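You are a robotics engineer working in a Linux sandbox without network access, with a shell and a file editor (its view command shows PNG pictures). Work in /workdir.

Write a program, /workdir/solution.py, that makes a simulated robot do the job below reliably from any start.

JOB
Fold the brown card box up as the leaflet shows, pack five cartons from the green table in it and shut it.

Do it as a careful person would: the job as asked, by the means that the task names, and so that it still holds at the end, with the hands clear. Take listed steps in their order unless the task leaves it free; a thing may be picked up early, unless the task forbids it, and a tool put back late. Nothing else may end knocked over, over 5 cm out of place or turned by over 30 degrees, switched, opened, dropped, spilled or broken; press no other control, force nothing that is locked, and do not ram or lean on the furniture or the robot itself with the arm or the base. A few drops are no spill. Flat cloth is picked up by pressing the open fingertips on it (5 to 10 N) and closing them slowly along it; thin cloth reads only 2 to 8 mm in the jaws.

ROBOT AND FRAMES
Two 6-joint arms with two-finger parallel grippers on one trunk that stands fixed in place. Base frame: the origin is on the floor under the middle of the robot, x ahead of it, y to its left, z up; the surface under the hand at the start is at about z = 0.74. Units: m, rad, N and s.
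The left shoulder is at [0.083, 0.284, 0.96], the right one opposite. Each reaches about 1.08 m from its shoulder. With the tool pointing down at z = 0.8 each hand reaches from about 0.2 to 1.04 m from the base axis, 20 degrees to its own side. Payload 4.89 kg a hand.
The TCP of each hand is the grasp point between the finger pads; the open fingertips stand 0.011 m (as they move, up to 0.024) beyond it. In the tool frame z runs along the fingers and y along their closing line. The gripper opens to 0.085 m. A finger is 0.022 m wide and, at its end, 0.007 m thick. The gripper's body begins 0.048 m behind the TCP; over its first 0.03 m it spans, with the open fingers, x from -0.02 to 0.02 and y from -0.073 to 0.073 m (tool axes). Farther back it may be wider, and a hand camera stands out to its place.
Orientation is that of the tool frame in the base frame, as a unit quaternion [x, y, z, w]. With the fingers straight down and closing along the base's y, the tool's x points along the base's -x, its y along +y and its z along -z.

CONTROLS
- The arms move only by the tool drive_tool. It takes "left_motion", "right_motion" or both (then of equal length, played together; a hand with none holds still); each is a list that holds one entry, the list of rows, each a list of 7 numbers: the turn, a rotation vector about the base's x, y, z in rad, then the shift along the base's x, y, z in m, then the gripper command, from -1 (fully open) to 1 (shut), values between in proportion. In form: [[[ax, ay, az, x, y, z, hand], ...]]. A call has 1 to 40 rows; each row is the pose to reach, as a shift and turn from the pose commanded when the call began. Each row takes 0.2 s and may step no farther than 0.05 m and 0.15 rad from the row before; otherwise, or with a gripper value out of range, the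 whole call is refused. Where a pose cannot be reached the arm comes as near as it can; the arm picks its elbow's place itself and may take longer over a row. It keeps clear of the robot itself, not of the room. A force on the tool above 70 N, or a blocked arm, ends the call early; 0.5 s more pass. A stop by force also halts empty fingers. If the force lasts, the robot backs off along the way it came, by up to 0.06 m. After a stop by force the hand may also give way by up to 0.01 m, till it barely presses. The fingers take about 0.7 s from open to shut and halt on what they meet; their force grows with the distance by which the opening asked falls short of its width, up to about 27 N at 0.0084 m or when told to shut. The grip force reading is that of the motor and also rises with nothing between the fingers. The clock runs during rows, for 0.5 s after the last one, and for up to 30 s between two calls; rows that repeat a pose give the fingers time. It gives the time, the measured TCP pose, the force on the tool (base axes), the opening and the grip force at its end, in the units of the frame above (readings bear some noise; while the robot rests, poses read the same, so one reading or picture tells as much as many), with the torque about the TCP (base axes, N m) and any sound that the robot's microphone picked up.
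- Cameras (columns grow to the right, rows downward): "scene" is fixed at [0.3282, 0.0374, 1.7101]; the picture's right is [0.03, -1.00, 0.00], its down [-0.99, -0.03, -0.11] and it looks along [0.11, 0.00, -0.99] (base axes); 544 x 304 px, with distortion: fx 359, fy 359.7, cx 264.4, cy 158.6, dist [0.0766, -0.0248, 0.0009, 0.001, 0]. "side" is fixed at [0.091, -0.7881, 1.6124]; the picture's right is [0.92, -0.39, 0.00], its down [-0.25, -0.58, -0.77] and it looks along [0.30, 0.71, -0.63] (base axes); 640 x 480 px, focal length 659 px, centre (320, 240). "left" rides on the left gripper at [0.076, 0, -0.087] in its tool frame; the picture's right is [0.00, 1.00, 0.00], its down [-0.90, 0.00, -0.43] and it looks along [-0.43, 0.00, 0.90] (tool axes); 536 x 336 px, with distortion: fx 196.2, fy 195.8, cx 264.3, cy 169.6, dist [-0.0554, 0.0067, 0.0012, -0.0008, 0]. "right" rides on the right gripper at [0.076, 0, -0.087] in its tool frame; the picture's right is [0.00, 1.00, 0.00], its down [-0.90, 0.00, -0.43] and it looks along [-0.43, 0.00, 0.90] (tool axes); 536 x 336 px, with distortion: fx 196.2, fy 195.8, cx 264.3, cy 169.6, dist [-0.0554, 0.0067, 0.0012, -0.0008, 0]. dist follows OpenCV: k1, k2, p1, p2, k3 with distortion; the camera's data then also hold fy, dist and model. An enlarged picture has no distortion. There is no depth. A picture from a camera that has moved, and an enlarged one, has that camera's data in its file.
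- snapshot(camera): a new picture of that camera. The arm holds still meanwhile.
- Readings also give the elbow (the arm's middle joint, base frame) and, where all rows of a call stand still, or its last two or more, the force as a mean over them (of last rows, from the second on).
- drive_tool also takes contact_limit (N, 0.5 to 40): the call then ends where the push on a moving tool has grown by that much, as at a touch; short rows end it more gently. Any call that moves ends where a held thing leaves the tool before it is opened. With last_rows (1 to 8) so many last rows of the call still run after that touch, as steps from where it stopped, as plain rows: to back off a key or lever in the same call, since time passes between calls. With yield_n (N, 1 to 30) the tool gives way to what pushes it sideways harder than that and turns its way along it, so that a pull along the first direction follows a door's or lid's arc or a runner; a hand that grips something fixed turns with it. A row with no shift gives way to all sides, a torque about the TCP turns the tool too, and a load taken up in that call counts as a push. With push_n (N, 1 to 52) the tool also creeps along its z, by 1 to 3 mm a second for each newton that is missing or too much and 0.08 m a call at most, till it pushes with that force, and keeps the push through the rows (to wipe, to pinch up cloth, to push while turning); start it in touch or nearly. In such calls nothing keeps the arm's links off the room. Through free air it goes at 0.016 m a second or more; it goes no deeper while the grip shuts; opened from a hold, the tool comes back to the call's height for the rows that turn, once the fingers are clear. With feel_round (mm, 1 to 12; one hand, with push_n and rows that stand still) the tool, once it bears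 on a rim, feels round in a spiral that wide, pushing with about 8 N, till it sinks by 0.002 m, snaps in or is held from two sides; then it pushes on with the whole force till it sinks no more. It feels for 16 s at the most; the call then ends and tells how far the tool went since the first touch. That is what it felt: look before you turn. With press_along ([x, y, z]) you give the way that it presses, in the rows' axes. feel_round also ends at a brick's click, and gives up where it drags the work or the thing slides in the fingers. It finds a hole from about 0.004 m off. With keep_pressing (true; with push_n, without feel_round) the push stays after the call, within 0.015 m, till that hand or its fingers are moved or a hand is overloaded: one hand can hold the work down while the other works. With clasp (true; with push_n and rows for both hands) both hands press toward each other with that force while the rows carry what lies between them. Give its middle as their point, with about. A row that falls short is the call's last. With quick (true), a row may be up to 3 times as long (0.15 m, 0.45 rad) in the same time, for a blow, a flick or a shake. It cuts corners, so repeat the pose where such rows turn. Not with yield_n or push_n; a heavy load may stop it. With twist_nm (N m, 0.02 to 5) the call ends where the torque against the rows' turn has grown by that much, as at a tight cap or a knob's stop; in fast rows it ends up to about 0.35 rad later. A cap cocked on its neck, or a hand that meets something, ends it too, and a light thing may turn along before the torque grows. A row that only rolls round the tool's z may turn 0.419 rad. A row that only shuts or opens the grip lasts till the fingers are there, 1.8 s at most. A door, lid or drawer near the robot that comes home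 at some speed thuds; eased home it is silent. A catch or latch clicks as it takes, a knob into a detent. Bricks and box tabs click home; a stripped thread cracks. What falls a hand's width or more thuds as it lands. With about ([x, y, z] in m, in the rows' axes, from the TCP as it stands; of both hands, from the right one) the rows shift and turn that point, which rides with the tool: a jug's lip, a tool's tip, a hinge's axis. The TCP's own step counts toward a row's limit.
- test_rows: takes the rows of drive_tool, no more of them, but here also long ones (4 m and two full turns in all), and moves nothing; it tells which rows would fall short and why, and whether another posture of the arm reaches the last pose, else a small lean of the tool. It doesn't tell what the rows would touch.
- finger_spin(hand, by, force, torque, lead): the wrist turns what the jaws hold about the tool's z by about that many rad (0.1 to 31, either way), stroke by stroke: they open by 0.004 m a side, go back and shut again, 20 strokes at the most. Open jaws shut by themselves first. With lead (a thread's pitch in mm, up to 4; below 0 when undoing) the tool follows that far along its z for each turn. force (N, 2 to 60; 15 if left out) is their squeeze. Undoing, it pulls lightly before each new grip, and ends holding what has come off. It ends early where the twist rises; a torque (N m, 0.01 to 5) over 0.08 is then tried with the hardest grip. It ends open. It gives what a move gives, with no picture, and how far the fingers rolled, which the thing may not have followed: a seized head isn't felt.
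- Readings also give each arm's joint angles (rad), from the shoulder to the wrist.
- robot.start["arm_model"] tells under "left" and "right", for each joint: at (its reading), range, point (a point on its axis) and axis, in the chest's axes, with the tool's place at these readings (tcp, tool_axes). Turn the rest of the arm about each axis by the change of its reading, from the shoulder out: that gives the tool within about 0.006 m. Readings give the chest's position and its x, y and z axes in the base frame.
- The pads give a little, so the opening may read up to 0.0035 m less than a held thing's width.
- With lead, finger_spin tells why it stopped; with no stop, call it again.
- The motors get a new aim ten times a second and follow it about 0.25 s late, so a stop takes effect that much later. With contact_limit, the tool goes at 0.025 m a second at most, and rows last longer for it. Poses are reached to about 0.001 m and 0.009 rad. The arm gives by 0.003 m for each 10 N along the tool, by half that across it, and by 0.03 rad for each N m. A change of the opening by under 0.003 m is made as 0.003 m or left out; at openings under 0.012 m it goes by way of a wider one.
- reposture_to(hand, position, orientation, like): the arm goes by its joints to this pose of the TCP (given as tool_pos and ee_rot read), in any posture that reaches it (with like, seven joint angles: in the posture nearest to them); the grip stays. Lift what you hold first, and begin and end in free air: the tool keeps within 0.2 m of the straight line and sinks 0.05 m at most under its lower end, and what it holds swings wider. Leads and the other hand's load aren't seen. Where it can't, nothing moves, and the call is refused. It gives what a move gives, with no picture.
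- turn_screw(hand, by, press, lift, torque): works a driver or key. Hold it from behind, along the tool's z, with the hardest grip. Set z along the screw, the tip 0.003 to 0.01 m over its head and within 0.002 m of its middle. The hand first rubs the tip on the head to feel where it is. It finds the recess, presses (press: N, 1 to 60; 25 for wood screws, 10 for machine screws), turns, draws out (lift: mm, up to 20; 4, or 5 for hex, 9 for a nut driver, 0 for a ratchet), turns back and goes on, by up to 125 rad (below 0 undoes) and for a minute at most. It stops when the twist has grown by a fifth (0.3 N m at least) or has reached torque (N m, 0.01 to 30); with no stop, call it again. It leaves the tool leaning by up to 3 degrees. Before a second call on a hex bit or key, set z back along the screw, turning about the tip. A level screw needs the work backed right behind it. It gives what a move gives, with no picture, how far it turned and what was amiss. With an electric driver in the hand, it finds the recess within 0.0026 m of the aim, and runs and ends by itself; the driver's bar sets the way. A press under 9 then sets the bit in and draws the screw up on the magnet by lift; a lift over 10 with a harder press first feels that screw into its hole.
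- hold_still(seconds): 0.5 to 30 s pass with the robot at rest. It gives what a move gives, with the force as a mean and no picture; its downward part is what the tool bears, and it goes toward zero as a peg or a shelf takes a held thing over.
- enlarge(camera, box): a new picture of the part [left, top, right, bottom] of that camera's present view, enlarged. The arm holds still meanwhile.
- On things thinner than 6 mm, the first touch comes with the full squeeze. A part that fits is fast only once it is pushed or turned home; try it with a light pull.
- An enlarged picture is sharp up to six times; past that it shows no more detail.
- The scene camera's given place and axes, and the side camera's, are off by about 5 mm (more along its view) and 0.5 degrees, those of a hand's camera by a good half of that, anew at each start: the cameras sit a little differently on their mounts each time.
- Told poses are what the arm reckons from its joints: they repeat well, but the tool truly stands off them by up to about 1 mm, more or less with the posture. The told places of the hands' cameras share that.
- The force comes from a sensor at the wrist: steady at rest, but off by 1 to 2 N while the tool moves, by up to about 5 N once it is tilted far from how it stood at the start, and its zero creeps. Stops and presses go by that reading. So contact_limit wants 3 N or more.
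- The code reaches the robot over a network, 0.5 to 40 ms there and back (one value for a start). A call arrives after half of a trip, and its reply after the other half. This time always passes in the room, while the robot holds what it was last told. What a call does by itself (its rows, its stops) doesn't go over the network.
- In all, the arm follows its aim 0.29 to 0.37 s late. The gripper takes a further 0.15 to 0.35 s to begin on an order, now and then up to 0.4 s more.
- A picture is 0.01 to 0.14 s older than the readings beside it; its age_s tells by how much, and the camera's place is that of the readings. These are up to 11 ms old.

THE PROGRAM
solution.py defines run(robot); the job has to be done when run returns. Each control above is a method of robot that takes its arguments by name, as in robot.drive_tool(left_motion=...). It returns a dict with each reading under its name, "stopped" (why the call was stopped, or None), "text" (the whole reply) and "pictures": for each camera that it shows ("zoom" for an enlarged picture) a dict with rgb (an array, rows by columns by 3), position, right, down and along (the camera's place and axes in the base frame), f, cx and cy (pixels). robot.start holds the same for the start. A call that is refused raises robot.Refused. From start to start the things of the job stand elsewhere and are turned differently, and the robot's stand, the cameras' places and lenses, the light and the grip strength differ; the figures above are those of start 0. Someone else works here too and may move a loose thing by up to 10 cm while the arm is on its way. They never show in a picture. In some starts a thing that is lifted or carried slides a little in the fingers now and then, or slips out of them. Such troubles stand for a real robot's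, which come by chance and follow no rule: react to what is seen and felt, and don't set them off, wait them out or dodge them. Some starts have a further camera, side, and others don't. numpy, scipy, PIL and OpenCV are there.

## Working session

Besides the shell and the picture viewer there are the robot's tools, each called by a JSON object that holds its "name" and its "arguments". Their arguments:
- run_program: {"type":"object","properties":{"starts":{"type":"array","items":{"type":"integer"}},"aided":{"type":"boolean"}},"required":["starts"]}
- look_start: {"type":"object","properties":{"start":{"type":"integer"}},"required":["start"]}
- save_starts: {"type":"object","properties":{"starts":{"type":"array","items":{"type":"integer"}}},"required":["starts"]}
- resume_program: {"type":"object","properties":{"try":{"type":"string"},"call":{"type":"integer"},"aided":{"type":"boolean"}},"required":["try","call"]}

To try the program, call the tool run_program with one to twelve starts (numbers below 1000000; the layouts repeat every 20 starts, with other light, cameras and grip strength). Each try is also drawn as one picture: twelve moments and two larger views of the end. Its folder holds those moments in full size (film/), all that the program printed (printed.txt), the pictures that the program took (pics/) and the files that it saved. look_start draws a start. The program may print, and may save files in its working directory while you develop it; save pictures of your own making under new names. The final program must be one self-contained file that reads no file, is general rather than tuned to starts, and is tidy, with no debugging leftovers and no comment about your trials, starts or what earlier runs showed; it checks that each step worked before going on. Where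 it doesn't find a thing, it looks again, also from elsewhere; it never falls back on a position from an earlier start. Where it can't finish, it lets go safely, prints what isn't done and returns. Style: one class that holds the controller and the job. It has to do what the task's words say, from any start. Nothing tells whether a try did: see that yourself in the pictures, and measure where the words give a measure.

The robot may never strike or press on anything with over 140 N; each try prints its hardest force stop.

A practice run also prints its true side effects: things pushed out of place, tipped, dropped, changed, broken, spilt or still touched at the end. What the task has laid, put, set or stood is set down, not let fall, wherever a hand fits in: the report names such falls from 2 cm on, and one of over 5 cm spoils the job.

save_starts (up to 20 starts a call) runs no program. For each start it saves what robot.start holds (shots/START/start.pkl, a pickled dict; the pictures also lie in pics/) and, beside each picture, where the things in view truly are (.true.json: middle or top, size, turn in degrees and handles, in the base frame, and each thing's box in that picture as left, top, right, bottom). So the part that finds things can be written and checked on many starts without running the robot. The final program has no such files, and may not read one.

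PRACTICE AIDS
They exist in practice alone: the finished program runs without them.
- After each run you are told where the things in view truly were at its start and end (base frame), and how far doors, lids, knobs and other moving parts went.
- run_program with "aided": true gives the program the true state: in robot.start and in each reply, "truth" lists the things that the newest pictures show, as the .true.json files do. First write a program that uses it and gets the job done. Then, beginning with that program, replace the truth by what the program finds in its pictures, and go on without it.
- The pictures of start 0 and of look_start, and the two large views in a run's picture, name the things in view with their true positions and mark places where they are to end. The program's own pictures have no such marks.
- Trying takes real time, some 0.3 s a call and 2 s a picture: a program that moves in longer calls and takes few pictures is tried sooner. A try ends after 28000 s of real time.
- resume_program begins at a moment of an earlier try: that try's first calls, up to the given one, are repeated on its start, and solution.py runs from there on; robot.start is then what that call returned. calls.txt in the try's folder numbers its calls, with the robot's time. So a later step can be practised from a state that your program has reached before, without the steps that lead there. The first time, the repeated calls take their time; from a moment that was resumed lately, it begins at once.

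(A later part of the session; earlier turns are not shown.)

```bash
cd /workdir && cat parts/p2_vision.py parts/p3_look.py
```

```text
    # ------------------------------------------------------------------ pictures

    def view(self, camera, picture=None):
        """A picture with its camera's data, its colours scaled so that the table reads (1, 1, 1)."""
        picture = picture or self.robot.snapshot(camera=camera)['pictures'][camera]
        rgb = picture['rgb'].astype(np.float32) + 1
        soft = cv2.GaussianBlur(rgb, (0, 0), 1)
        green = (soft[..., 0] < 0.94 * soft[..., 1]) & (soft[..., 2] < 0.88 * soft[..., 1])
        if green.mean() > 0.03:
            self.cast[camera] = np.median(soft[green] / soft[green][:, 1:2], axis=0) * np.median(soft[green][:, 1])
        return dict(picture, camera=camera, rgb=rgb / self.cast[camera], position=np.array(picture['position']) * 1e3,
                    axes=np.array([picture['right'], picture['down'], picture['along']]).T)

    @staticmethod
    def colours(rgb):
        """Masks of table green, card brown and carton red among scaled colours."""
        red, blue = np.log(rgb[..., 0] / rgb[..., 1]), np.log(rgb[..., 2] / rgb[..., 1])
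        return ((rgb[..., 0] > 0.25) & (abs(red) < 0.17) & (abs(blue) < 0.16),
                (rgb[..., 0] > 0.6) & (abs(red - 0.49) < 0.17) & (abs(blue + 0.09) < 0.12),
                (rgb[..., 0] > 0.7) & (red > 0.68) & (blue > -0.14))

    def eye(self, view):
        """The camera's place and axes, with the correction found for its mount."""
        mount = self.mount[view['camera']]
        return (view['position'] + view['axes'] @ mount[:3],
                view['axes'] @ Rotation.from_rotvec(mount[3:]).as_matrix())

    def project(self, view, points):
        position, axes = self.eye(view)
        q = (points - position) @ axes
        x, y = np.moveaxis(q[..., :2] / np.maximum(q[..., 2:], 5), -1, 0)
        k1, k2, p1, p2, k3 = view.get('dist', np.zeros(5))
        r = np.minimum(x * x + y * y, 3.5)
        gain = 1 + r * (k1 + r * (k2 + r * k3))
        x, y = x * gain + 2 * p1 * x * y + p2 * (r + 2 * x * x), y * gain + p1 * (r + 2 * y * y) + 2 * p2 * x * y
        return np.stack([view['cx'] + view['f'] * x, view['cy'] + view.get('fy', view['f']) * y], -1)

    @staticmethod
    def sample(view, pixels):
        """The colours at an array of pixel places; black outside the picture."""
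        return cv2.remap(view['rgb'], pixels.astype(np.float32), None, cv2.INTER_LINEAR, borderValue=(0.01,) * 3)

    def level_grid(self, middle, half, cell, height=0.):
        x, y = (np.arange(-h, h + cell / 2, cell) + m for m, h in zip(middle, half))
        return np.stack(np.meshgrid(x, y, [self.table + height], indexing='ij'), -1)[:, :, 0]

    def plan_view(self, view, middle, half, cell, height=0.):
        """The picture laid onto a level grid: the grid's points and their colours."""
        grid = self.level_grid(middle, half, cell, height)
        return grid, self.sample(view, self.project(view, grid))

    @staticmethod
    def cover(solids, grid):
        """The cells of a level grid that lie under convex solids."""
        mask = np.zeros(grid.shape[:2], np.uint8)
        for solid in solids:
            corners = (solid - grid[0, 0])[:, 1::-1] / (grid[1, 0, 0] - grid[0, 0, 0])
            cv2.fillConvexPoly(mask, cv2.convexHull(np.round(corners * 16).astype(np.int32)), 1, shift=4)
        return mask

    def distance_from(self, solids, grid):
        return cv2.distanceTransform(1 - self.cover(solids, grid), cv2.DIST_L2, 5) * (grid[1, 0, 0] - grid[0, 0, 0])

    def on_level(self, view, points, z):
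        """Where a camera's rays through these points meet a level plane."""
        position = self.eye(view)[0]
        return position + (points - position) * (z - position[2]) / np.minimum(points[:, 2:] - position[2], -5)

    def shadow(self, view, solids, grid):
        """The cells of a level grid that convex solids hide from a camera."""
        return self.cover([self.on_level(view, solid, grid[0, 0, 2]) for solid in solids], grid)

    # ------------------------------------------------------------------ models and their fit

    def placed(self, points, place):
        """Points of a thing that lies at place (x, y, yaw) on the table, in the base frame."""
        c, s = np.cos(place[2]), np.sin(place[2])
        return points @ np.array([[c, s, 0], [-s, c, 0], [0, 0, 1]]) + [place[0], place[1], self.table]

    @staticmethod
    def box_plates(fold):
        """The corners of each plate of the box, in the box frame, at these fold angles."""
        maps = {None: (np.eye(3), np.zeros(3))}
        for name, (parent, out, distance, _) in PANELS.items():
            angle, crease = fold.get(name, 0), out * distance + UP * MID
            turn = (np.eye(3) + (cosd(angle) - 1) * (np.outer(out, out) + np.outer(UP, UP))
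                    + sind(angle) * (np.outer(UP, out) - np.outer(out, UP)))
            matrix, shift = maps[parent]
            maps[name] = matrix @ turn, matrix @ (crease - turn @ crease) + shift
        return [corners @ maps[name][0].T + maps[name][1] for name, corners in PLATES]

    def outline(self, view, place):
        """Points on the outline of the box's settled panels as a camera sees it, and its normals in the picture."""
        position, axes = self.eye(view)
        hulls, points, ahead, outside = [], [], [], []
        for solid, (name, _) in zip(self.box_plates(self.fold), PLATES):
            q = (self.placed(solid, place) - position) @ axes
            if q[:, 2].min() < 10:
                continue
            flat = q[:, :2] / q[:, 2:]
            order = cv2.convexHull(flat.astype(np.float32), returnPoints=False)[:, 0]
            sides = np.roll(flat[order], -1, 0) - flat[order]
            normals = sides[:, ::-1] * [1, -1] / np.maximum(np.linalg.norm(sides, axis=1), 1e-9)[:, None]
            hulls.append((normals, (normals * flat[order]).sum(1)))
            for first, second, normal in zip(order, np.roll(order, -1), normals):
                length = np.linalg.norm(solid[second] - solid[first])
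                for t in np.arange(3, length - 2.5, 4) / length if name not in self.springy else ():
                    seen = q[first] + (q[second] - q[first]) * t
                    points.append(solid[first] + (solid[second] - solid[first]) * t)
                    ahead.append(points[-1] + (solid[second] - solid[first]) / length)
                    outside.append(seen[:2] / seen[2] + np.outer([2.5, 6], normal) / seen[2])
        if not points:
            return np.zeros((0, 3)), np.zeros((0, 2))
        covered = np.any([(np.array(outside) @ normals.T < offsets).all(2).any(1) for normals, offsets in hulls], 0)
        points, ahead = np.array(points)[~covered], np.array(ahead)[~covered]
        along = self.project(view, self.placed(ahead, place)) - self.project(view, self.placed(points, place))
        return points, along[:, ::-1] * [1, -1] / np.maximum(np.linalg.norm(along, axis=1), 1e-9)[:, None]

    def card_edges(self, view, pixels, normals, reach):
        """Along each normal, the last change of colour between the card and the table, and whether there is one."""
        steps = np.arange(-reach - 6, reach + 3.1, 0.5)
        rgb = self.sample(view, pixels[:, None] + steps[:, None] * normals[:, None])
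        green, brown, _ = self.colours(rgb)
        change = np.linalg.norm(rgb[:, 3:] + rgb[:, 2:-1] - rgb[:, 1:-2] - rgb[:, :-3], axis=2) / 2
        i = np.arange(10, len(steps) - 8)
        before, peak, after = (change[:, i + k] for k in (-1, 0, 1))
        edge = ((peak > np.maximum(before, after)) & (peak > 0.15) & ~green[:, i - 1] & green[:, i + 5]
                & green[:, i + 8] & np.any([brown[:, i - k] for k in (2, 4, 7, 10)], axis=0))
        last = np.arange(len(edge)), (edge * i).argmax(1)
        offsets = steps[i] + 0.75 + 0.25 * (after - before) / np.maximum(2 * peak - before - after, 1e-3)
        return pixels + normals * offsets[last][:, None], edge[last]

    def agreement(self, views, place):
        """The share of the box's outline that pictures bear out, along that axis of the box where it is least."""
        right, wrong = np.zeros(2), np.zeros(2)
        for view in views:
            points, normals = self.outline(view, place)
            if len(points):
                pixels, *moved = (self.project(view, self.placed(points + way, place)) for way in (0, A, V))
                weights = np.square(((moved - pixels) * normals).sum(2))
                weights /= weights.sum(0) + 1e-6
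                green, brown, _ = self.colours(self.sample(view, pixels[:, None] + [[-4], [4]] * normals[:, None]))
                right += weights @ (brown[:, 0] & green[:, 1])
                behind = self.on_level(view, self.placed(points, place), self.table)
                wrong += weights @ (green[:, 0] | brown[:, 1] & (behind[:, 0] > self.front_edge + 15))
        return min(right / (right + wrong + 2))

    def fit_box(self, views, place, calibrate=(), reaches=(12, 6, 3)):
        """Fit the box's place, and the mounts of the cameras to calibrate, to its outline in the pictures."""
        def misses(x):
            self.mount.update(zip(calibrate, x[3:].reshape(-1, 6)))
            return np.concatenate([((self.project(view, self.placed(points, x)) - edges) * normals).sum(1)
                                   for view, points, edges, normals in marks] + [0.5 * x[3:] / scales[3:]])

        scales = np.array([1, 1, 0.005] + [3, 3, 3, 0.005, 0.005, 0.005] * len(calibrate))
        x = np.concatenate([place, *[self.mount[camera] for camera in calibrate]])
        for reach in reaches:
            marks = []
            for view in views:
                points, normals = self.outline(view, x)
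                if len(points):
                    edges, found = self.card_edges(view, self.project(view, self.placed(points, x)), normals, reach)
                    marks.append((view, points[found], edges[found], normals[found]))
            if sum(len(mark[1]) for mark in marks) < 25:
                break
            x = least_squares(misses, x, x_scale=scales, loss='soft_l1', f_scale=0.5, max_nfev=25).x
        return x[:3]

    def match(self, view, grid, votes, solids, place, yaws, half):
        """The score and place at which a thing best covers the votes for it, with votes against it all round."""
        cell = grid[1, 0, 0] - grid[0, 0, 0]
        patch = self.level_grid(place[:2], (half, half), cell, grid[0, 0, 2] - self.table)
        best = []
        for yaw in yaws:
            inside = self.shadow(view, [self.placed(solid, (*place[:2], yaw)) for solid in solids], patch)
            ring = cv2.dilate(inside, np.ones((9, 9), np.uint8)) - inside
            score = cv2.matchTemplate(votes, np.float32(inside / inside.sum() - ring / ring.sum()), cv2.TM_CCORR) / 2
            row, column = np.array(np.unravel_index(score.argmax(), score.shape)) + len(patch) // 2
            best.append((score.max(), *grid[row, column, :2], yaw))
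        return max(best)[0], np.array(max(best)[1:])

    def search_box(self, view):
        """The place at which the box best matches the brown in a picture."""
        grid, rgb = self.plan_view(view, (520, 0), (560, 640), 4)
        green, brown, _ = self.colours(rgb)
        place = self.place
        for _ in range(2):
            place = self.match(view, grid, np.float32(brown) - green, self.box_plates(self.fold), place,
                               np.radians(np.arange(0, 360, 4)), 280)[1]
        return place

    def match_carton(self, view, place, reach, turn, cell):
        """The score and place of the carton that lies within reach and turn of a place."""
        grid, rgb = self.plan_view(view, place[:2], (64 + reach, 64 + reach), cell, 12)
        green, brown, red = self.colours(rgb)
        votes = np.float32(np.select([red, green, brown, rgb[..., 0] > 1.3], [1, -1, -0.4, 0.8]))
        yaws = place[2] + np.radians(np.arange(-turn, turn + 1, 2 * cell))
        return self.match(view, grid, votes, [CARTON_SOLID], place, yaws, 64)

    def cartons_in(self, view):
        """The scores and places of the cartons that a picture shows."""
        grid, rgb = self.plan_view(view, (540, 0), (400, 680), 2, 12)
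        red = cv2.blur(np.float32(self.colours(rgb)[2]), (9, 9))
        found = []
        while red.max() > 0.3:
            peak = grid[np.unravel_index(red.argmax(), red.shape)]
            red[np.linalg.norm(grid - peak, axis=2) < 20] = 0
            score, place = self.match_carton(view, (*peak[:2], 0), 32, 90, 2)
            if score > 0.45:
                found.append((score, place))
                cover = self.shadow(view, [self.placed(CARTON_SOLID, place)], grid)
                red[cv2.dilate(cover, np.ones((7, 7), np.uint8)) > 0] = 0
        return found

    def map_table(self, views):
        """Find the table's front edge and ends, and how far the room behind the box reaches."""
        greens = []
        for view in views:
            grid, rgb = self.plan_view(view, (560, 0), (440, 880), 4)
            green = self.colours(cv2.GaussianBlur(rgb, (0, 0), 0.8))[0]
            greens.append(cv2.morphologyEx(np.uint8(green), cv2.MORPH_OPEN, np.ones((3, 3), np.uint8)))
        green = np.any(greens, axis=0)
        x, y = grid[:, 0, 0], grid[0, :, 1]
        self.front_edge = x[green.sum(1) > 25][0]
        self.ends = y[green.sum(0) > 15][[0, -1]]
        box = self.shadow(views[0], [self.placed(solid, self.place) for solid in self.box_plates(self.fold)], grid)
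        blocked = ~green & (cv2.dilate(box, np.ones((9, 9), np.uint8)) == 0) & (x > self.front_edge + 150)[:, None]
        blocked = cv2.morphologyEx(np.uint8(blocked), cv2.MORPH_OPEN, np.ones((25, 25), np.uint8))
        self.back_limit = np.where(blocked, x[:, None], x[-1]).min(0)
        self.table_y = y

    # ------------------------------------------------------------------ looking

    def survey(self, ahead=0.):
        """Pictures of the whole table, with both hands out of the way."""
        self.hover({hand: self.lookout(hand, ahead) for hand in HANDS})
        return [self.view(camera) for camera in self.mount]

    def find_box(self):
        """Search the whole table for the box."""
        for ahead in (0, 90, -70):
            views = self.survey(ahead)
            for view in views:
                place = self.fit_box([view], self.search_box(view), reaches=(8, 5, 3))
                if self.agreement([view], place) > 0.6:
                    self.place = place
                    return views
        raise Failed('the box is not to be seen')

    def find_cartons(self, views):
        """Note the cartons that lie outside the box, as the best of the pictures shows each."""
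        def spine(place):
            return self.placed(np.outer([-30, -15, 0, 15, 30], A), place)

        self.cartons = []
        for _, place in sorted((found for view in views for found in self.cartons_in(view)), key=lambda f: -f[0]):
            inside = 'inner' in self.fold and all(abs(self.in_box_frame(place)[:2]) < (96, 52))
            if not inside and all(cdist(spine(place), spine(known)).min() > 17 for known in self.cartons):
                self.cartons.append(place)

    def track(self, views):
        """Correct the box's place from close pictures; fails if the box is not about where it was."""
        place = self.fit_box(views, self.place)
        if self.agreement(views, place) < 0.55 or np.linalg.norm((place - self.place)[:2]) > 25 or abs(place[2] - self.place[2]) > 0.06:
            raise Failed('the box has moved')
        self.place = place

    def approach(self, poses, height=110.):
        """Bring the hands over their poses at the box, look again, and come down."""
        self.hover(poses, height)
        before = self.place
        self.track([self.view(hand) for hand in poses])
        self.descend({hand: self.carried(pose, before, self.place) for hand, pose in poses.items()})

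    def feel_table(self):
        """Find the table's height by a touch on the blank."""
        hand = 'left' if self.place[1] > 0 else 'right'
        self.approach({hand: self.at(18 * UP, TOOL_DOWN)})
        self.go({hand: self.shifted(hand, -36 * UP)}, step=1.5, contact_limit=5)
        if not self.reply['stopped']:
            raise Failed('the table was not felt')
        self.go({hand: self.shifted(hand, -2 * UP)}, step=1, wait=0.4)
        self.table += self.tip_height(hand) - CARD

    def calibrate(self):
        """Find how the cameras sit on their mounts, from views of the flat blank from all round."""
        self.mount = {camera: np.zeros(6) for camera in self.mount}
        views = self.find_box()
        self.map_table(views)
        views = views[:1]
        middle = self.placed(42 * V, self.place)
        middle[0] = min(middle[0], self.back_limit[abs(self.table_y - middle[1]) < 200].min() - 200)
        for hand in HANDS:
            for roll, height in ((0, 90), (1.7, 150), (-1.7, 150)):
                pose = self.upright((*middle[:2], self.arm_heading(hand, middle) + roll), height, 85)
                self.hover({hand: pose, other(hand): self.lookout(other(hand))}, 90)
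                views.append(self.view(hand))
            self.hover({hand: self.lookout(hand)})
        self.place = self.fit_box(views, self.place, tuple(self.mount), (14, 9, 5, 3))
        for view in views:
            if self.agreement([view], self.place) < 0.7:
                raise Failed('the views of the blank disagree')
        place = self.place
        self.feel_table()
        self.fit_box(views, place, tuple(self.mount), (5, 3))

    def overhead(self):
        """A picture from straight over the box, after which the box's place is up to date."""
        hand = self.hand_on(-V)
        rotation = min((self.tool(side, side, -15) for side in (A, -A)),
                       key=lambda rotation: self.wrist_roll(hand, self.at(60 * V, rotation)))
        position = self.placed(60 * V + 280 * UP, self.place) - rotation.apply([76, 0, -87])
        self.hover({other(hand): self.lookout(other(hand))})
        self.hover({hand: (position, rotation, 0.)})
        view = self.view(hand)
        self.track([view])
        return view

    def lid_is_open(self):
        """Whether the cartons show in the box from above."""
        view = self.survey()[0]
        inside = self.placed(np.mgrid[-70:71:2, -40:41:2, 25:26].T[0], self.place)
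        return self.colours(self.sample(view, self.project(view, inside)))[2].mean() > 0.06

    def from_behind(self):
        """A slanting picture over the lid, which shows how high its front edge stands."""
        hand = self.hand_on(V)
        self.hover({other(hand): self.lookout(other(hand))})
        self.hover({hand: self.at((0, 85, 120), self.tool(V, V, 30), 85)}, 120)
        return self.view(hand)

    def measure(self, view, ranges):
        """Find the fold angles, within their ranges, at which the box best covers the brown in a picture."""
        grid, rgb = self.plan_view(view, self.placed(42 * V, self.place)[:2], (300, 300), 1.5)
        green, brown, _ = self.colours(rgb)
        votes = np.float32(brown) - green
        expected = dict(self.fold)

        def score(name, angle):
            solids = [self.placed(solid, self.place) for solid in self.box_plates({**self.fold, name: angle})]
            return votes[self.shadow(view, solids, grid) > 0].sum() - 0.3 * abs(angle - expected.get(name, 0))

        for _ in range(2):
            for name, (low, high) in ranges.items():
                rough = max(np.arange(low, high + 1, 6), key=lambda angle: score(name, angle))
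                self.fold[name] = max(rough + np.arange(-4, 5), key=lambda angle: score(name, angle))
```

```bash
cd /workdir && cat parts/p4_fold.py parts/p5_job.py
```

```text
    # ------------------------------------------------------------------ folding a panel that lies flat

    def catch_edge(self, hand, rotation, crease, out, length):
        """Press on a flat panel's edge, lift it by friction and let it down; it then stays clear of the table.

        Gives how much farther out than expected the edge was felt.
        """
        def beside(gap, z):
            return self.at(crease + out * (length + shift + gap - z * z / (2 * length)) + UP * z, rotation, 85, out)

        free, shift = self.force(hand) @ out, 0.
        self.go({hand: [beside(6, -1.8), beside(-4, -1.8)]}, step=3)
        for _ in range(5):
            lacking = 12 - (self.force(hand) @ out - free)
            if abs(lacking) < 2:
                break
            shift -= np.clip(lacking / 3, -3, 3)
            self.go({hand: beside(-4, -1.8)}, step=1.5)
        if abs(shift) > 8:
            raise Failed('the edge of the card was not felt')
        self.go({hand: [beside(-4, z) for z in (-1, 0, 1, 2, 3, 4)] + [beside(-4, min(16, 0.35 * length))]}, step=2.5, wait=1.4)
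        self.go({hand: [beside(-3, 7), beside(1, 3), beside(6, 3)]}, step=2)
        return shift - 0.3

    def raise_panel(self, hand, rotation, crease, out, length):
        """Lift a flat panel by its edge with one open finger until it stays well up."""
        def on_edge(angle, gap=0.):
            squeeze = np.interp(angle, [0, 25, 50], [4, 3.5, 0])
            below = np.interp(angle, [0, 32, 70], [2, 2.5, 7])
            return self.at(crease + out * (shift + length * cosd(angle) + MID * sind(angle) - squeeze + gap)
                           + UP * (MID + length * sind(angle) - below), rotation, 85, out)

        shift = self.catch_edge(hand, rotation, crease, out, length)
        self.go({hand: [on_edge(0, 10), on_edge(0)]}, step=3)
        self.go({hand: [on_edge(angle) for angle in (1, 2, 3.5, 5, 7, *range(10, 71, 3))]}, wait=1.6)
        self.go({hand: [on_edge(60), on_edge(50), on_edge(40, 2), on_edge(35, 14)]}, step=4)
        self.go({hand: self.shifted(hand, length * UP)}, step=15)

    def behind_panel(self, rotation, crease, out, length, angle, slide=0.):
        """The shut fingers against the outer face of a panel at this angle, near its edge."""
        if angle < 90:
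            return self.at(crease + out * (length * cosd(angle) + MID * sind(angle) + 12)
                           + UP * max(3, MID + length * sind(angle) - 13), rotation)
        normal = out * sind(angle) - UP * cosd(angle)
        point = crease + MID * (UP + normal) + (length - 13 + slide) * (out * cosd(angle) + UP * sind(angle))
        position = self.touching(point, normal, rotation)[0]
        return np.r_[position[:2], max(position[2], self.table + 27)], rotation, 0.

    def fold_panel(self, name, hand, holder, v, length, angle, seconds):
        """Raise a panel and hold it bent well past the angle at which it is to stay, for the card springs back."""
        _, out, distance, _ = PANELS[name]
        crease, rotation = out * distance + v * V, self.leaning(hand, out, 4)
        outside = self.at(crease + (length + 15) * out + 4 * UP, rotation)
        flat = self.fold.get(name, 0) < 22
        start = self.at(crease + (length + 7) * out + 8 * UP, rotation, 85, out) if flat else outside
        self.approach({other(hand): holder, hand: start})
        self.press(other(hand), 23)
        self.springy.add(name)
        if flat:
            self.raise_panel(hand, rotation, crease, out, length)
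            self.go({hand: self.at(crease + (length + 15) * out + (length + 8) * UP, rotation)}, step=15, wait=0.8)
            self.go({hand: self.at(crease + (length + 15) * out + 4 * UP, rotation)}, step=12)
        angles = np.r_[np.arange(15, angle - 21, 6), np.linspace(angle - 21, angle, 8)]
        self.go({hand: [self.behind_panel(rotation, crease, out, length, bend) for bend in angles]})
        self.rest(seconds)
        self.fold[name] = 0.58 * angle
        back = [self.behind_panel(rotation, crease, out, length, bend, min(12, (angle - bend) / 4))
                for bend in np.linspace(angle, 100, 7)]
        self.go({hand: back + [self.at(crease + 20 * out + (length + 8) * UP, rotation)]}, step=8)
        self.release(other(hand))

    # ------------------------------------------------------------------ side walls and ears

    def fold_side(self, name):
        out = PANELS[name][1]
        hand = self.hand_on(out)
        holder = self.at(-32 * out + 12 * UP, self.leaning(other(hand), -out, 20))
        self.springy |= {('ear', name[1], j) for j in (1, -1)}
        self.fold_panel(name, hand, holder, 0, 45, 157, 9)
        self.fold.update({('ear', name[1], j): -20 for j in (1, -1)})

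    def behind_ear(self, k, j, angle):
        """The shut fingers low on the outer face of an ear, so that they don't tip the side wall."""
        wall, inward = k * A * cosd(86) + UP * sind(86), -k * A * sind(86) + UP * cosd(86)
        along, normal = j * V * cosd(angle) + inward * sind(angle), j * V * sind(angle) - inward * cosd(angle)
        point = k * 96.5 * A + j * 51.1 * V + MID * (UP + normal) + 42 * along + 8 * wall
        level = unit(normal * [1, 1, 0])
        rotation = self.tool(j * V, level, 12 + 10 * max(0, cosd(angle)))
        return self.at(point + level * (10 * abs(level[1]) + 6.5 * abs(level[0])), rotation)

    def fold_ears(self, names):
        """Fold ears in, with the other hand holding the blank down at its other end."""
        for j in (-1, 1):
            hand, sides = self.hand_on(j * V), [name[1] for name in names if name[2] == j]
            angle = 135 if j < 0 else 150
            for k in sides:
                if k == sides[0]:
                    holder = self.at(-77 * j * V + 16 * UP, self.tool(-j * V, -j * V, 25), 85)
                    self.approach({other(hand): holder, hand: self.behind_ear(k, j, -42)})
                    self.press(other(hand), 21)
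                else:
                    self.hover({hand: self.behind_ear(k, j, -42)}, 65)
                    self.descend({hand: self.behind_ear(k, j, -42)})
                self.go({hand: [self.behind_ear(k, j, bend) for bend in np.linspace(-34, angle, 24)]})
                self.rest(7)
                self.fold['ear', k, j] = 0.58 * angle
                self.go({hand: [self.behind_ear(k, j, bend) for bend in np.linspace(angle, 62, 9)]})
            if sides:
                self.release(other(hand))

    # ------------------------------------------------------------------ the front wall, its top and the inner wall

    @staticmethod
    def front_point(wall, bend, along):
        """A point on the inner wall's outer face, with the front wall at an angle and the two top creases bent."""
        def toward(angle):
            return -V * cosd(angle) + UP * sind(angle)

        first = min(bend / 2, 10) + np.clip(0.93 * (bend - 20), 0, 82)
        return (-54.6 * V + MID * UP + 45.4 * toward(wall) + 6.4 * toward(wall + first)
                + along * toward(wall + bend) - MID * toward(wall + bend + 90))

    def on_inner_wall(self, wall, bend, along=28., lean=20.):
        normal = -V * sind(wall + bend) - UP * cosd(wall + bend)
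        point = self.front_point(wall, bend, along) + normal * 10 * abs(sind(wall + bend + lean))
        return self.at(point, self.tool(-V, -V, lean))

    def square_sides(self, hand):
        """Push the side walls upright, so that the ears lie below the front wall's top."""
        rotation = self.tool(-V, -V, 15)
        for k in (1, -1):
            outside = self.at((128 * k, -15, 28), rotation)
            self.hover({hand: outside}, 95)
            self.descend({hand: outside})
            self.go({hand: self.at((108 * k, -15, 28), rotation)}, step=4, wait=1)
            self.go({hand: self.at((122 * k, -15, 32), rotation)}, step=5)

    def raise_front(self, hand):
        def on_edge(wall, gap=0.):
            point = self.front_point(wall, min(1.5 * wall, 20), 42.2) - UP * min(9, 1 + wall / 5)
            return self.at(point + V * (4 * max(0, 1 - wall / 40) - gap), rotation, min(85, 130 - 1.1 * wall), -V)

        rotation = self.leaning(hand, -V, 4)
        shift = self.catch_edge(hand, rotation, -54.6 * V, -V, 94)
        self.place = self.place - self.way(shift * V)
        self.go({hand: [on_edge(0, 10), on_edge(0)]}, step=3)
        self.go({hand: [on_edge(wall) for wall in (1, 2, 3, 4, 6, 8, 10, 12, 14, *range(17, 45, 3), *range(48, 82, 4))]})
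        self.rest(3)
        self.fold['front'] = 44
        self.go({hand: [on_edge(wall) for wall in (70, 55, 40, 30)]})

    def roll_front_over(self, hand):
        """Push the front wall upright and its top over the ears, and the inner wall down inside."""
        position, rotation, _ = self.on_inner_wall(40, 8)
        outside = (position - self.way(45 * V), rotation, 0.)
        self.hover({hand: outside}, 100)
        self.descend({hand: outside})
        self.go({hand: [self.on_inner_wall(wall, 0.2 * wall) for wall in np.linspace(40, 90, 11)]}, step=10)
        stages = np.array([(90, 18, 28, 20), (91, 72, 30, 20), (90, 105, 33, 14), (88, 140, 38, 2)])
        for first, last in zip(stages, stages[1:]):
            self.go({hand: [self.on_inner_wall(*stage) for stage in np.linspace(first, last, 11)[1:]]})
            if np.linalg.norm(self.force(hand)) > 50:
                raise Failed('the inner wall jams on the ears')
        self.press_home(hand)

    def press_home(self, hand):
        """Push the inner wall's lower edge to the slots, then press the wall's top till the tabs click in."""
        rotation = self.tool(-V, -V, -4)
        self.go({other(hand): self.shifted(other(hand), -4 * UP)}, step=2)
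        self.go({hand: [self.at((0, -13, 14), rotation), self.at((0, -13, 4), rotation)]}, step=3)
        self.go({hand: [self.at((0, v, z), rotation) for v, z in ((-20, 4), (-28, 5), (-36, 6), (-45, 6))]}, step=1.5, wait=1)
        self.go({hand: self.shifted(hand, 15 * V)}, step=5)
        rotation = self.tool(-V, -V, 5)
        self.go({hand: [self.shifted(hand, 55 * UP), self.at((0, -51, 60), rotation)]}, step=15)
        self.go({hand: self.at((0, -51, 36), rotation)}, step=2, wait=2)
        self.go({hand: self.shifted(hand, 26 * UP)}, step=4)

    def fold_front(self):
        hand, holder = self.hand_on(-V), self.hand_on(V)
        flat = self.fold.get('front', 0) < 20
        start = self.at((0, -155.6, 8), self.leaning(hand, -V, 4), 85, -V) if flat else self.at((0, -90, 120), self.tool(-V, -V, 15))
        self.approach({holder: self.at((0, 40, 16), self.tool(V, V, 35)), hand: start})
        self.press(holder, 22)
        self.springy |= {'front', 'top', 'inner'}
        if flat:
            self.raise_front(hand)
        self.square_sides(hand)
        self.roll_front_over(hand)
        self.release(holder)
        self.fold.update(front=89.4, top=85, inner=94)

    # ------------------------------------------------------------------ the lid

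    def fold_lid_panel(self, name):
        hand = self.hand_on(V)
        if name == 'flap':
            self.fold_panel(name, hand, self.at((0, 108, 14), self.tool(-V, -V, 32)), 0, 37.5, 116, 5)
        else:
            self.fold_panel(name, hand, self.at((-35 * name[1], 112, 14), self.tool(-V, -V, 28)), 163, 36.8, 165, 8)

    @staticmethod
    def lid_point(wall, bend, along, flap=0., down=0.):
        """A point on the outer face of the lid, or so far down the flap, and that face's normal."""
        def toward(angle):
            return V * cosd(angle) + UP * sind(angle)

        normal = toward(wall + bend + flap - 90)
        return (54.5 * V + MID * (UP + normal) + 45.1 * toward(wall) + along * toward(wall + bend)
                + down * toward(wall + bend + flap)), normal

    def over_rim(self):
        return self.at((0, -44, 59), self.tool(-V, -V, 35))

    def raise_back(self):
        """Take the flap between the fingers and lift the lid and the back wall by it."""
        def on_flap(wall, opening=0., short=0.):
            bend, flap = min(0.6 * wall, 9), rest - min(wall / 3, 15)
            point, normal = self.lid_point(wall, bend, 98.9, flap, 20 + short)
            return self.at(point - MID * normal, self.leaning(hand, V, 90 - wall - bend - flap), opening)

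        hand, holder, rest = self.hand_on(V), self.hand_on(-V), self.fold['flap']
        self.approach({holder: self.over_rim(), hand: on_flap(0, 34, 24)})
        self.press(holder, 18)
        self.springy |= {'back', 'lid'}
        self.go({hand: on_flap(0, 34, 3)}, step=8)
        self.go({hand: on_flap(0)}, wait=1.2)
        self.go({hand: [on_flap(wall) for wall in range(2, 56, 3)]})
        self.rest(5)
        self.fold.update(back=23, lid=0, flap=60)
        self.go({hand: [on_flap(wall) for wall in range(50, 28, -4)]})
        self.go({hand: self.shifted(hand, 0 * UP, 40)}, wait=1.2)
        self.go({hand: on_flap(28, 40, 60)}, step=15)
        self.release(holder)

    def behind_lid(self, hand, wall):
        """The shut fingers behind the lid, with the back wall at an angle."""
        rotation = self.leaning(hand, V, 35)
        if wall >= 70:
            return self.touching(*self.lid_point(wall, 9.5, np.interp(wall, [72, 85], [74, 66])), rotation)
        shaft, across = V * sind(35) + UP * cosd(35), V * cosd(35) - UP * sind(35)
        return self.at(self.lid_point(wall, 5 + wall / 20, 98.9)[0] - 22 * shaft + 12.8 * across, rotation)

    def push_back_up(self, hand):
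        """Push the back wall upright by the lid, with the other hand holding the front wall down."""
        rest = int(self.fold['back']) - 6
        position, rotation, _ = self.behind_lid(hand, rest)
        self.approach({other(hand): self.over_rim(), hand: (position + self.way(20 * V), rotation, 0.)})
        self.press(other(hand), 18)
        self.go({hand: [self.behind_lid(hand, wall) for wall in (*range(rest, 69, 4), *np.linspace(72, 85, 6))]})

    def stand_back_up(self):
        """Crease the back wall all the way; by itself it then stays about half up."""
        hand = self.hand_on(V)
        self.push_back_up(hand)
        self.go({hand: self.behind_lid(hand, 88)})
        self.rest(4)
        self.fold['back'] = 45
        self.go({hand: [self.behind_lid(hand, wall) for wall in (84, 80, 76, 72, *range(68, 37, -5))]})
        self.go({hand: self.shifted(hand, 25 * V)}, step=15)
        self.release(other(hand))

    def roll_lid_over(self, hand):
        """Tip the lid over the upright back wall until its wings are inside the box."""
        def on_lid(wall, bend, along, opening):
            return self.touching(*self.lid_point(wall, bend, along), self.leaning(hand, V, 35), opening, -V)

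        self.push_back_up(hand)
        self.fold.update(back=50, lid=max(30, self.fold['lid']))
        self.go({hand: [on_lid(85, 10, 66, opening) for opening in np.linspace(0, 68, 12)]}, wait=0.6)
        self.go({hand: [on_lid(92, bend, 66, 68) for bend in np.linspace(12, 47, 17)]})
< truncated lines 271-272 >
...91, 51, 64, 68), self.astride(hand, 34)]}, step=3)

    def astride(self, hand, ajar):
        """One open finger on the lid, which stands ajar, and the other behind the back wall."""
        heel, toe = np.array([0, 55.9, 36]), self.lid_point(90, 90 - ajar, 62)[0]
        lean = np.degrees(np.arctan2(toe[2] - heel[2], heel[1] - toe[1]))
        return self.at(toe, self.leaning(hand, V, lean), 68, -V)

    def shut_lid(self):
        """Bring the lid down with one hand while the other steers the flap in behind the front wall."""
        def on_flap(ajar, flap, down):
            return self.touching(*self.lid_point(90, 90 - ajar, 98.9, flap, down), rotation)

        hand, helper = self.hand_on(V), self.hand_on(-V)
        self.roll_lid_over(hand)
        rotation = self.tool(-V, -V, 15)
        self.go({helper: [self.at((0, -100, 115), rotation), on_flap(39, 45, 35)]}, step=15)
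        # The finger slides up the flap as it bends it, so that its friction doesn't drag the lid down.
        self.go({helper: [on_flap(*stage) for stage in np.linspace((34, 55, 35), (34, 110, 27), 15)]}, step=8, wait=0.6)
        stages = np.linspace((34, 110, 27), (19, 107, 27), 12)
        self.go({helper: [on_flap(*stage) for stage in stages],
                 hand: [self.astride(hand, stage[0]) for stage in stages]}, contact_limit=9)
        if self.reply['stopped']:
            raise Failed('the flap met the front wall')
        self.go({helper: [self.shifted(helper, (0, -12, 2)), self.shifted(helper, (0, -12, 40)),
                          self.at((0, -30, 92), rotation)]}, step=15)
        self.go({helper: self.at((0, -30, 70), rotation)}, step=4)
        self.go({hand: self.shifted(hand, (0, 30, 60))})
        self.press_lid()

    def press_lid(self):
        hand, rotation = self.hand_on(-V), self.tool(-V, -V, 15)
        self.go({hand: [self.at((0, -30, height), rotation) for height in (self.tip_height(hand), 70)]}, step=15)
        self.go({hand: self.at((0, -28, 48), rotation)}, step=3, contact_limit=8)
        self.rest(5)
        self.go({hand: self.shifted(hand, 40 * UP)}, step=5)
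    # ------------------------------------------------------------------ cartons

    def carton_pose(self, hand, place, height, opening):
        """The pose across a carton's middle, with the fingertips at a height and the wrist leaning from the robot."""
        rotations = Rotation.from_euler('yz', [(0.35, place[2] + turn) for turn in (0, np.pi)]) * TOOL_DOWN
        tip = np.r_[place[:2], self.table + height]
        return min(((tip - rotation.apply(UP) * tip_reach(opening), rotation, opening) for rotation in rotations),
                   key=lambda pose: self.wrist_roll(hand, pose))

    def look_at_carton(self, hand, place):
        """The place of a carton as the hand sees it from close by."""
        score, place = self.match_carton(self.view(hand), place, 18, 14, 1)
        if score < 0.5:
            raise Failed('the carton has moved')
        return place

    def grip_carton(self, hand, place, height, opening):
        self.descend({hand: self.carton_pose(hand, place, height, opening)})
        self.go({hand: self.carton_pose(hand, place, height, 21)}, wait=1)
        if not 21.8 < self.opening(hand) < 25.5:
            raise Failed('the fingers missed the carton')
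        self.carrier = hand

    def pick_carton(self, place):
        """Take a carton from the table; gives the hand."""
        hand = 'left' if place[1] > 0 else 'right'
        self.hover({hand: self.carton_pose(hand, place, 70, 46), other(hand): self.lookout(other(hand))})
        self.go({hand: self.carton_pose(hand, place, 70, 46)})
        self.grip_carton(hand, self.look_at_carton(hand, place), 10, 46)
        return hand

    def set_down(self, hand, pose, opening, slide=0.):
        """Lower the carton till it stands, slide it along the box, let go and rise."""
        self.go({hand: pose}, step=4, contact_limit=6)
        self.carrier = None
        if slide:
            self.go({hand: self.shifted(hand, slide * A + 0.7 * UP)}, step=4)
        self.go({hand: self.shifted(hand, 0 * UP, opening)}, wait=0.8)
        self.go({hand: self.shifted(hand, 60 * UP)}, step=15)

    def room_needed(self, places):
        """A grid on the table, and each cell's distance from the blank as it lies at any of these places."""
        grid = self.level_grid((560, 0), (440, 880), 4)
        solids = [self.placed(solid, place) for place in places for solid in self.box_plates({})]
        return grid, self.distance_from(solids, grid)

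    def clear_away(self, places):
        """Lay aside the cartons that are in the way of the box at any of these places."""
        grid, room = self.room_needed(places)
        x, y = grid[..., 0], grid[..., 1]
        depth = cv2.erode(np.float32(self.back_limit)[None], np.ones((1, 61), np.uint8))
        spots = ((room > 100) & (x > self.front_edge + 80) & (x < depth - 110) & (y > self.ends[0] + 80)
                 & (y < self.ends[1] - 80) & (abs(np.hypot(x - 60, abs(y) - 420) - 540) < 220))
        for i, place in sorted(enumerate(self.cartons), key=lambda item: -abs(item[1][1])):
            if room[self.cover([self.placed(CARTON_SOLID, place)], grid) > 0].min(initial=999) > 50:
                continue
            others = [self.placed(CARTON_SOLID, known) for known in self.cartons if known is not place]
            free = spots & (y * place[1] > 0) & (self.distance_from(others, grid) > 60)
            if not free.any():
                raise Failed('there is no room to lay a carton aside')
            spot = np.r_[min(grid[free][:, :2], key=lambda cell: np.linalg.norm(cell - place[:2])), 0]
            hand = self.pick_carton(place)
            self.hover({hand: self.carton_pose(hand, spot, 40, 21)}, 40)
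            self.set_down(hand, self.carton_pose(hand, spot, 10, 21), 40)
            self.cartons[i] = spot

    def across_box(self, a, v=4.):
        """The place of a carton that lies across the box."""
        return np.r_[self.placed(np.array([a, v, 0]), self.place)[:2], self.place[2] + np.pi / 2]

    def carton_shift(self, hand, a):
        """How far toward the lid a carton lies from its place in the row, as the end away from the camera shows."""
        view = self.view(hand)
        away = np.sign(view['axes'][:, 1] @ self.way(-V))
        along, across = np.meshgrid(np.arange(-40, 56, 0.5), np.arange(-7, 8), indexing='ij')
        top = np.stack([a + across, 4 + away * along, np.full(along.shape, CARD + CARTON[2])], -1)
        rgb = self.sample(view, self.project(view, self.placed(top, self.place))).mean(1)
        red = along[np.log(rgb[:, 0] * rgb[:, 2] / rgb[:, 1] ** 2) > 0.64, 0]
        if len(red) < 40:
            raise Failed('the carton is not in its place in the box')
        return away * (red[-1] - 40.5) if red[-1] > 25 else 0.

    def pack_carton(self, place, slot):
        """Carry a carton low round the lid, set it in clear of its neighbour and slide it to its place in the row."""
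        def over(a, v, height):
            return self.carton_pose(hand, self.across_box(a, v), height, 21)

        hand = self.pick_carton(place)
        a, v, _ = self.in_box_frame(place)
        end = np.copysign(160, a)
        route = [over(end, min(v, 240), 40), over(end, 4, 66)] if v > 60 else [over(slot[0], -130, 66)] if v < -170 else []
        route.insert(0, self.shifted(hand, (30 if route else 56) * UP))
        self.go({hand: route + [over(slot[0], 4, 66)]}, step=25, wait=0.4)
        try:
            self.track([self.view(hand)])
            self.descend({hand: over(slot[0], 4, 24)})
        except Failed:
            if self.opening(hand) > 21.8:
                self.go({hand: [self.shifted(hand, UP * (66 - self.tip_height(hand)))] + route[::-1]}, step=25)
                self.set_down(hand, self.carton_pose(hand, place, 10, 21), 40)
            raise
        self.set_down(hand, over(slot[0], 4, 12.8), 26, slot[1] - slot[0])
        shift = self.carton_shift(hand, slot[1])
        self.packed.append(slot)
        if abs(shift) > 3:
            self.grip_carton(hand, self.across_box(slot[1], 4 + shift), 13, 27)
            self.set_down(hand, over(slot[1], 4, 13.5), 26)

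    def pack(self):
        for slot in SLOTS:
            if slot not in self.packed:
                if not self.cartons:
                    raise Failed('no more cartons are to be seen')
                self.pack_carton(self.cartons.pop(), slot)

    # ------------------------------------------------------------------ the place to work at

    def choose_work_place(self):
        """The box is folded with its lid toward one arm and its front toward the other, midway on the table."""
        back = self.back_limit[abs(self.table_y) < 280].min()
        side = 1 if self.way(V)[1] > 0 else -1
        self.work_place = np.array([min(max(500, self.front_edge + 180), back - 215), -40 * side, (1 - side) * np.pi / 2])

    def drag_path(self):
        """The box's places on its way to the work place, clear of what stands behind it."""
        start = np.array([*self.placed(42 * V, self.place)[:2], self.place[2]])
        end = np.array([*self.placed(42 * V, self.work_place)[:2], start[2] + wrap(self.work_place[2] - start[2])])
        corners, path = np.vstack(self.box_plates({})), []
        for t in np.linspace(0, 1, 17):
            middle = start + (end - start) * t
            place = np.r_[self.placed(-42 * V, middle)[:2], middle[2]]
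            x, y = self.placed(corners, place).T[:2]
            place[0] -= min(max(0, (x + 25 - np.interp(y, self.table_y, self.back_limit)).max()), 400 * t)
            path.append(place)
        return path

    def drag_box(self):
        """Take the box by a side wall and slide it to the work place."""
        def roll(grip):
            hand, k, rotation = grip
            return max(self.wrist_roll(hand, self.carried(self.at(96.5 * k * A, rotation), self.place, place)) for place in path)

        path = self.drag_path()
        hand, k, rotation = min([(self.hand_on(k * A), k, self.tool(j * V)) for k in (1, -1) for j in (1, -1)], key=roll)
        self.hover({other(hand): self.lookout(other(hand))})
        self.approach({hand: self.at((97 * k, 0, 24), rotation, 24)})
        self.go({hand: self.at((96.5 * k, 0, 24), rotation)}, wait=1)
        path, grip = self.drag_path(), self.goal[hand]
        self.go({hand: [self.carried(grip, self.place, place) for place in path]}, step=20)
        self.place = path[-1]
        self.go({hand: self.shifted(hand, 0 * UP, 20)}, wait=0.8)
        self.go({hand: self.shifted(hand, 60 * UP)}, step=20)

    def arrange(self):
        """Find everything anew, make room, and bring the box to the work place once it can be taken by a wall."""
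        views = self.find_box()
        self.find_cartons(views)
        if self.work_place is None:
            self.choose_work_place()
        if 'back' not in self.fold:
            self.clear_away(self.drag_path())
        offset = self.place - self.work_place
        if not self.outside(SIDES, 80, 100) and (np.linalg.norm(offset[:2]) > 25 or abs(wrap(offset[2])) > 0.15):
            self.drag_box()

    # ------------------------------------------------------------------ the job

    def attempt(self, step, tries=6):
        """Do a step, which checks itself; after a failure find everything anew and do it again."""
        for count in range(tries):
            try:
                if count:
                    self.retreat()
                    if self.work_place is not None:
                        self.arrange()
                return step()
            except Failed as failure:
                self.carrier = None
                reason = failure
        raise reason

    def outside(self, names, low, high):
        return [name for name in names if not low <= self.fold.get(name, 0) <= high]

    def sides(self):
        for name in self.outside(SIDES, 80, 100):
            self.fold_side(name)
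        self.measure(self.overhead(), dict.fromkeys(SIDES, (0, 100)))
        if self.outside(SIDES, 80, 100):
            raise Failed('a side wall does not stay up')

    def ears(self):
        self.fold_ears(self.outside(EARS, 60, 110))
        self.measure(self.overhead(), dict.fromkeys(EARS, (-40, 90)))
        if self.outside(EARS, 60, 110):
            raise Failed('an ear does not stay in')

    def front(self):
        self.fold_front()
        self.measure(self.overhead(), {'front': (0, 90)})
        if 'click' not in self.heard or self.fold['front'] < 80:
            raise Failed('the tabs have not clicked into their slots')
        self.fold.update(dict.fromkeys([*SIDES, *EARS, 'front'], 89.5))
        self.springy.clear()

    def lid_panels(self):
        for name in self.outside(WINGS, 88, 115) + self.outside(['flap'], 52, 85):
            self.fold_lid_panel(name)
        self.measure(self.overhead(), dict.fromkeys([*WINGS, 'flap'], (0, 120)))
        if self.outside(WINGS, 88, 115) + self.outside(['flap'], 52, 85):
            raise Failed('a wing or the flap does not stay folded')

    def back(self):
        if self.outside(['back'], 12, 90):
            self.raise_back()
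            self.measure(self.overhead(), {'back': (0, 50)})
        if not self.outside(['back'], 12, 35):
            self.stand_back_up()
            self.measure(self.overhead(), {'back': (0, 66)})
        if self.outside(['back'], 35, 90):
            raise Failed('the back wall does not stay raised')

    def shut(self):
        if self.fold['back'] < 80:
            self.shut_lid()
        else:
            self.press_lid()
        if self.lid_is_open():
            self.fold.update(back=52, lid=54)
            raise Failed('the lid has sprung open')
        self.fold.update(back=88, lid=92, flap=86)
        self.overhead()
        self.measure(self.from_behind(), {'lid': (56, 92)})
        if self.fold['lid'] < 86:
            raise Failed('the lid stands ajar')

    def run(self):
        steps = [('find the box and calibrate the cameras', self.calibrate), ('make room', self.arrange),
                 ('fold the side walls up', self.sides), ('bring the box between the arms', self.arrange),
                 ('fold the ears in', self.ears), ('lock the front wall', self.front),
                 ('fold the wings and the flap', self.lid_panels), ('raise the back wall', self.back),
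                 ('pack five cartons', self.pack), ('shut the lid', self.shut)]
        for i, (_, step) in enumerate(steps):
            try:
                self.attempt(step)
            except Failed as failure:
                print(f'Stopped: {failure}. Not done:', '; '.join(name for name, _ in steps[i:]))
                self.retreat()
                break
        else:
            print('The box is folded, packed and shut.')
        self.hover({hand: self.lookout(hand) for hand in HANDS})


def run(robot):
    BoxPacker(robot).run()
```

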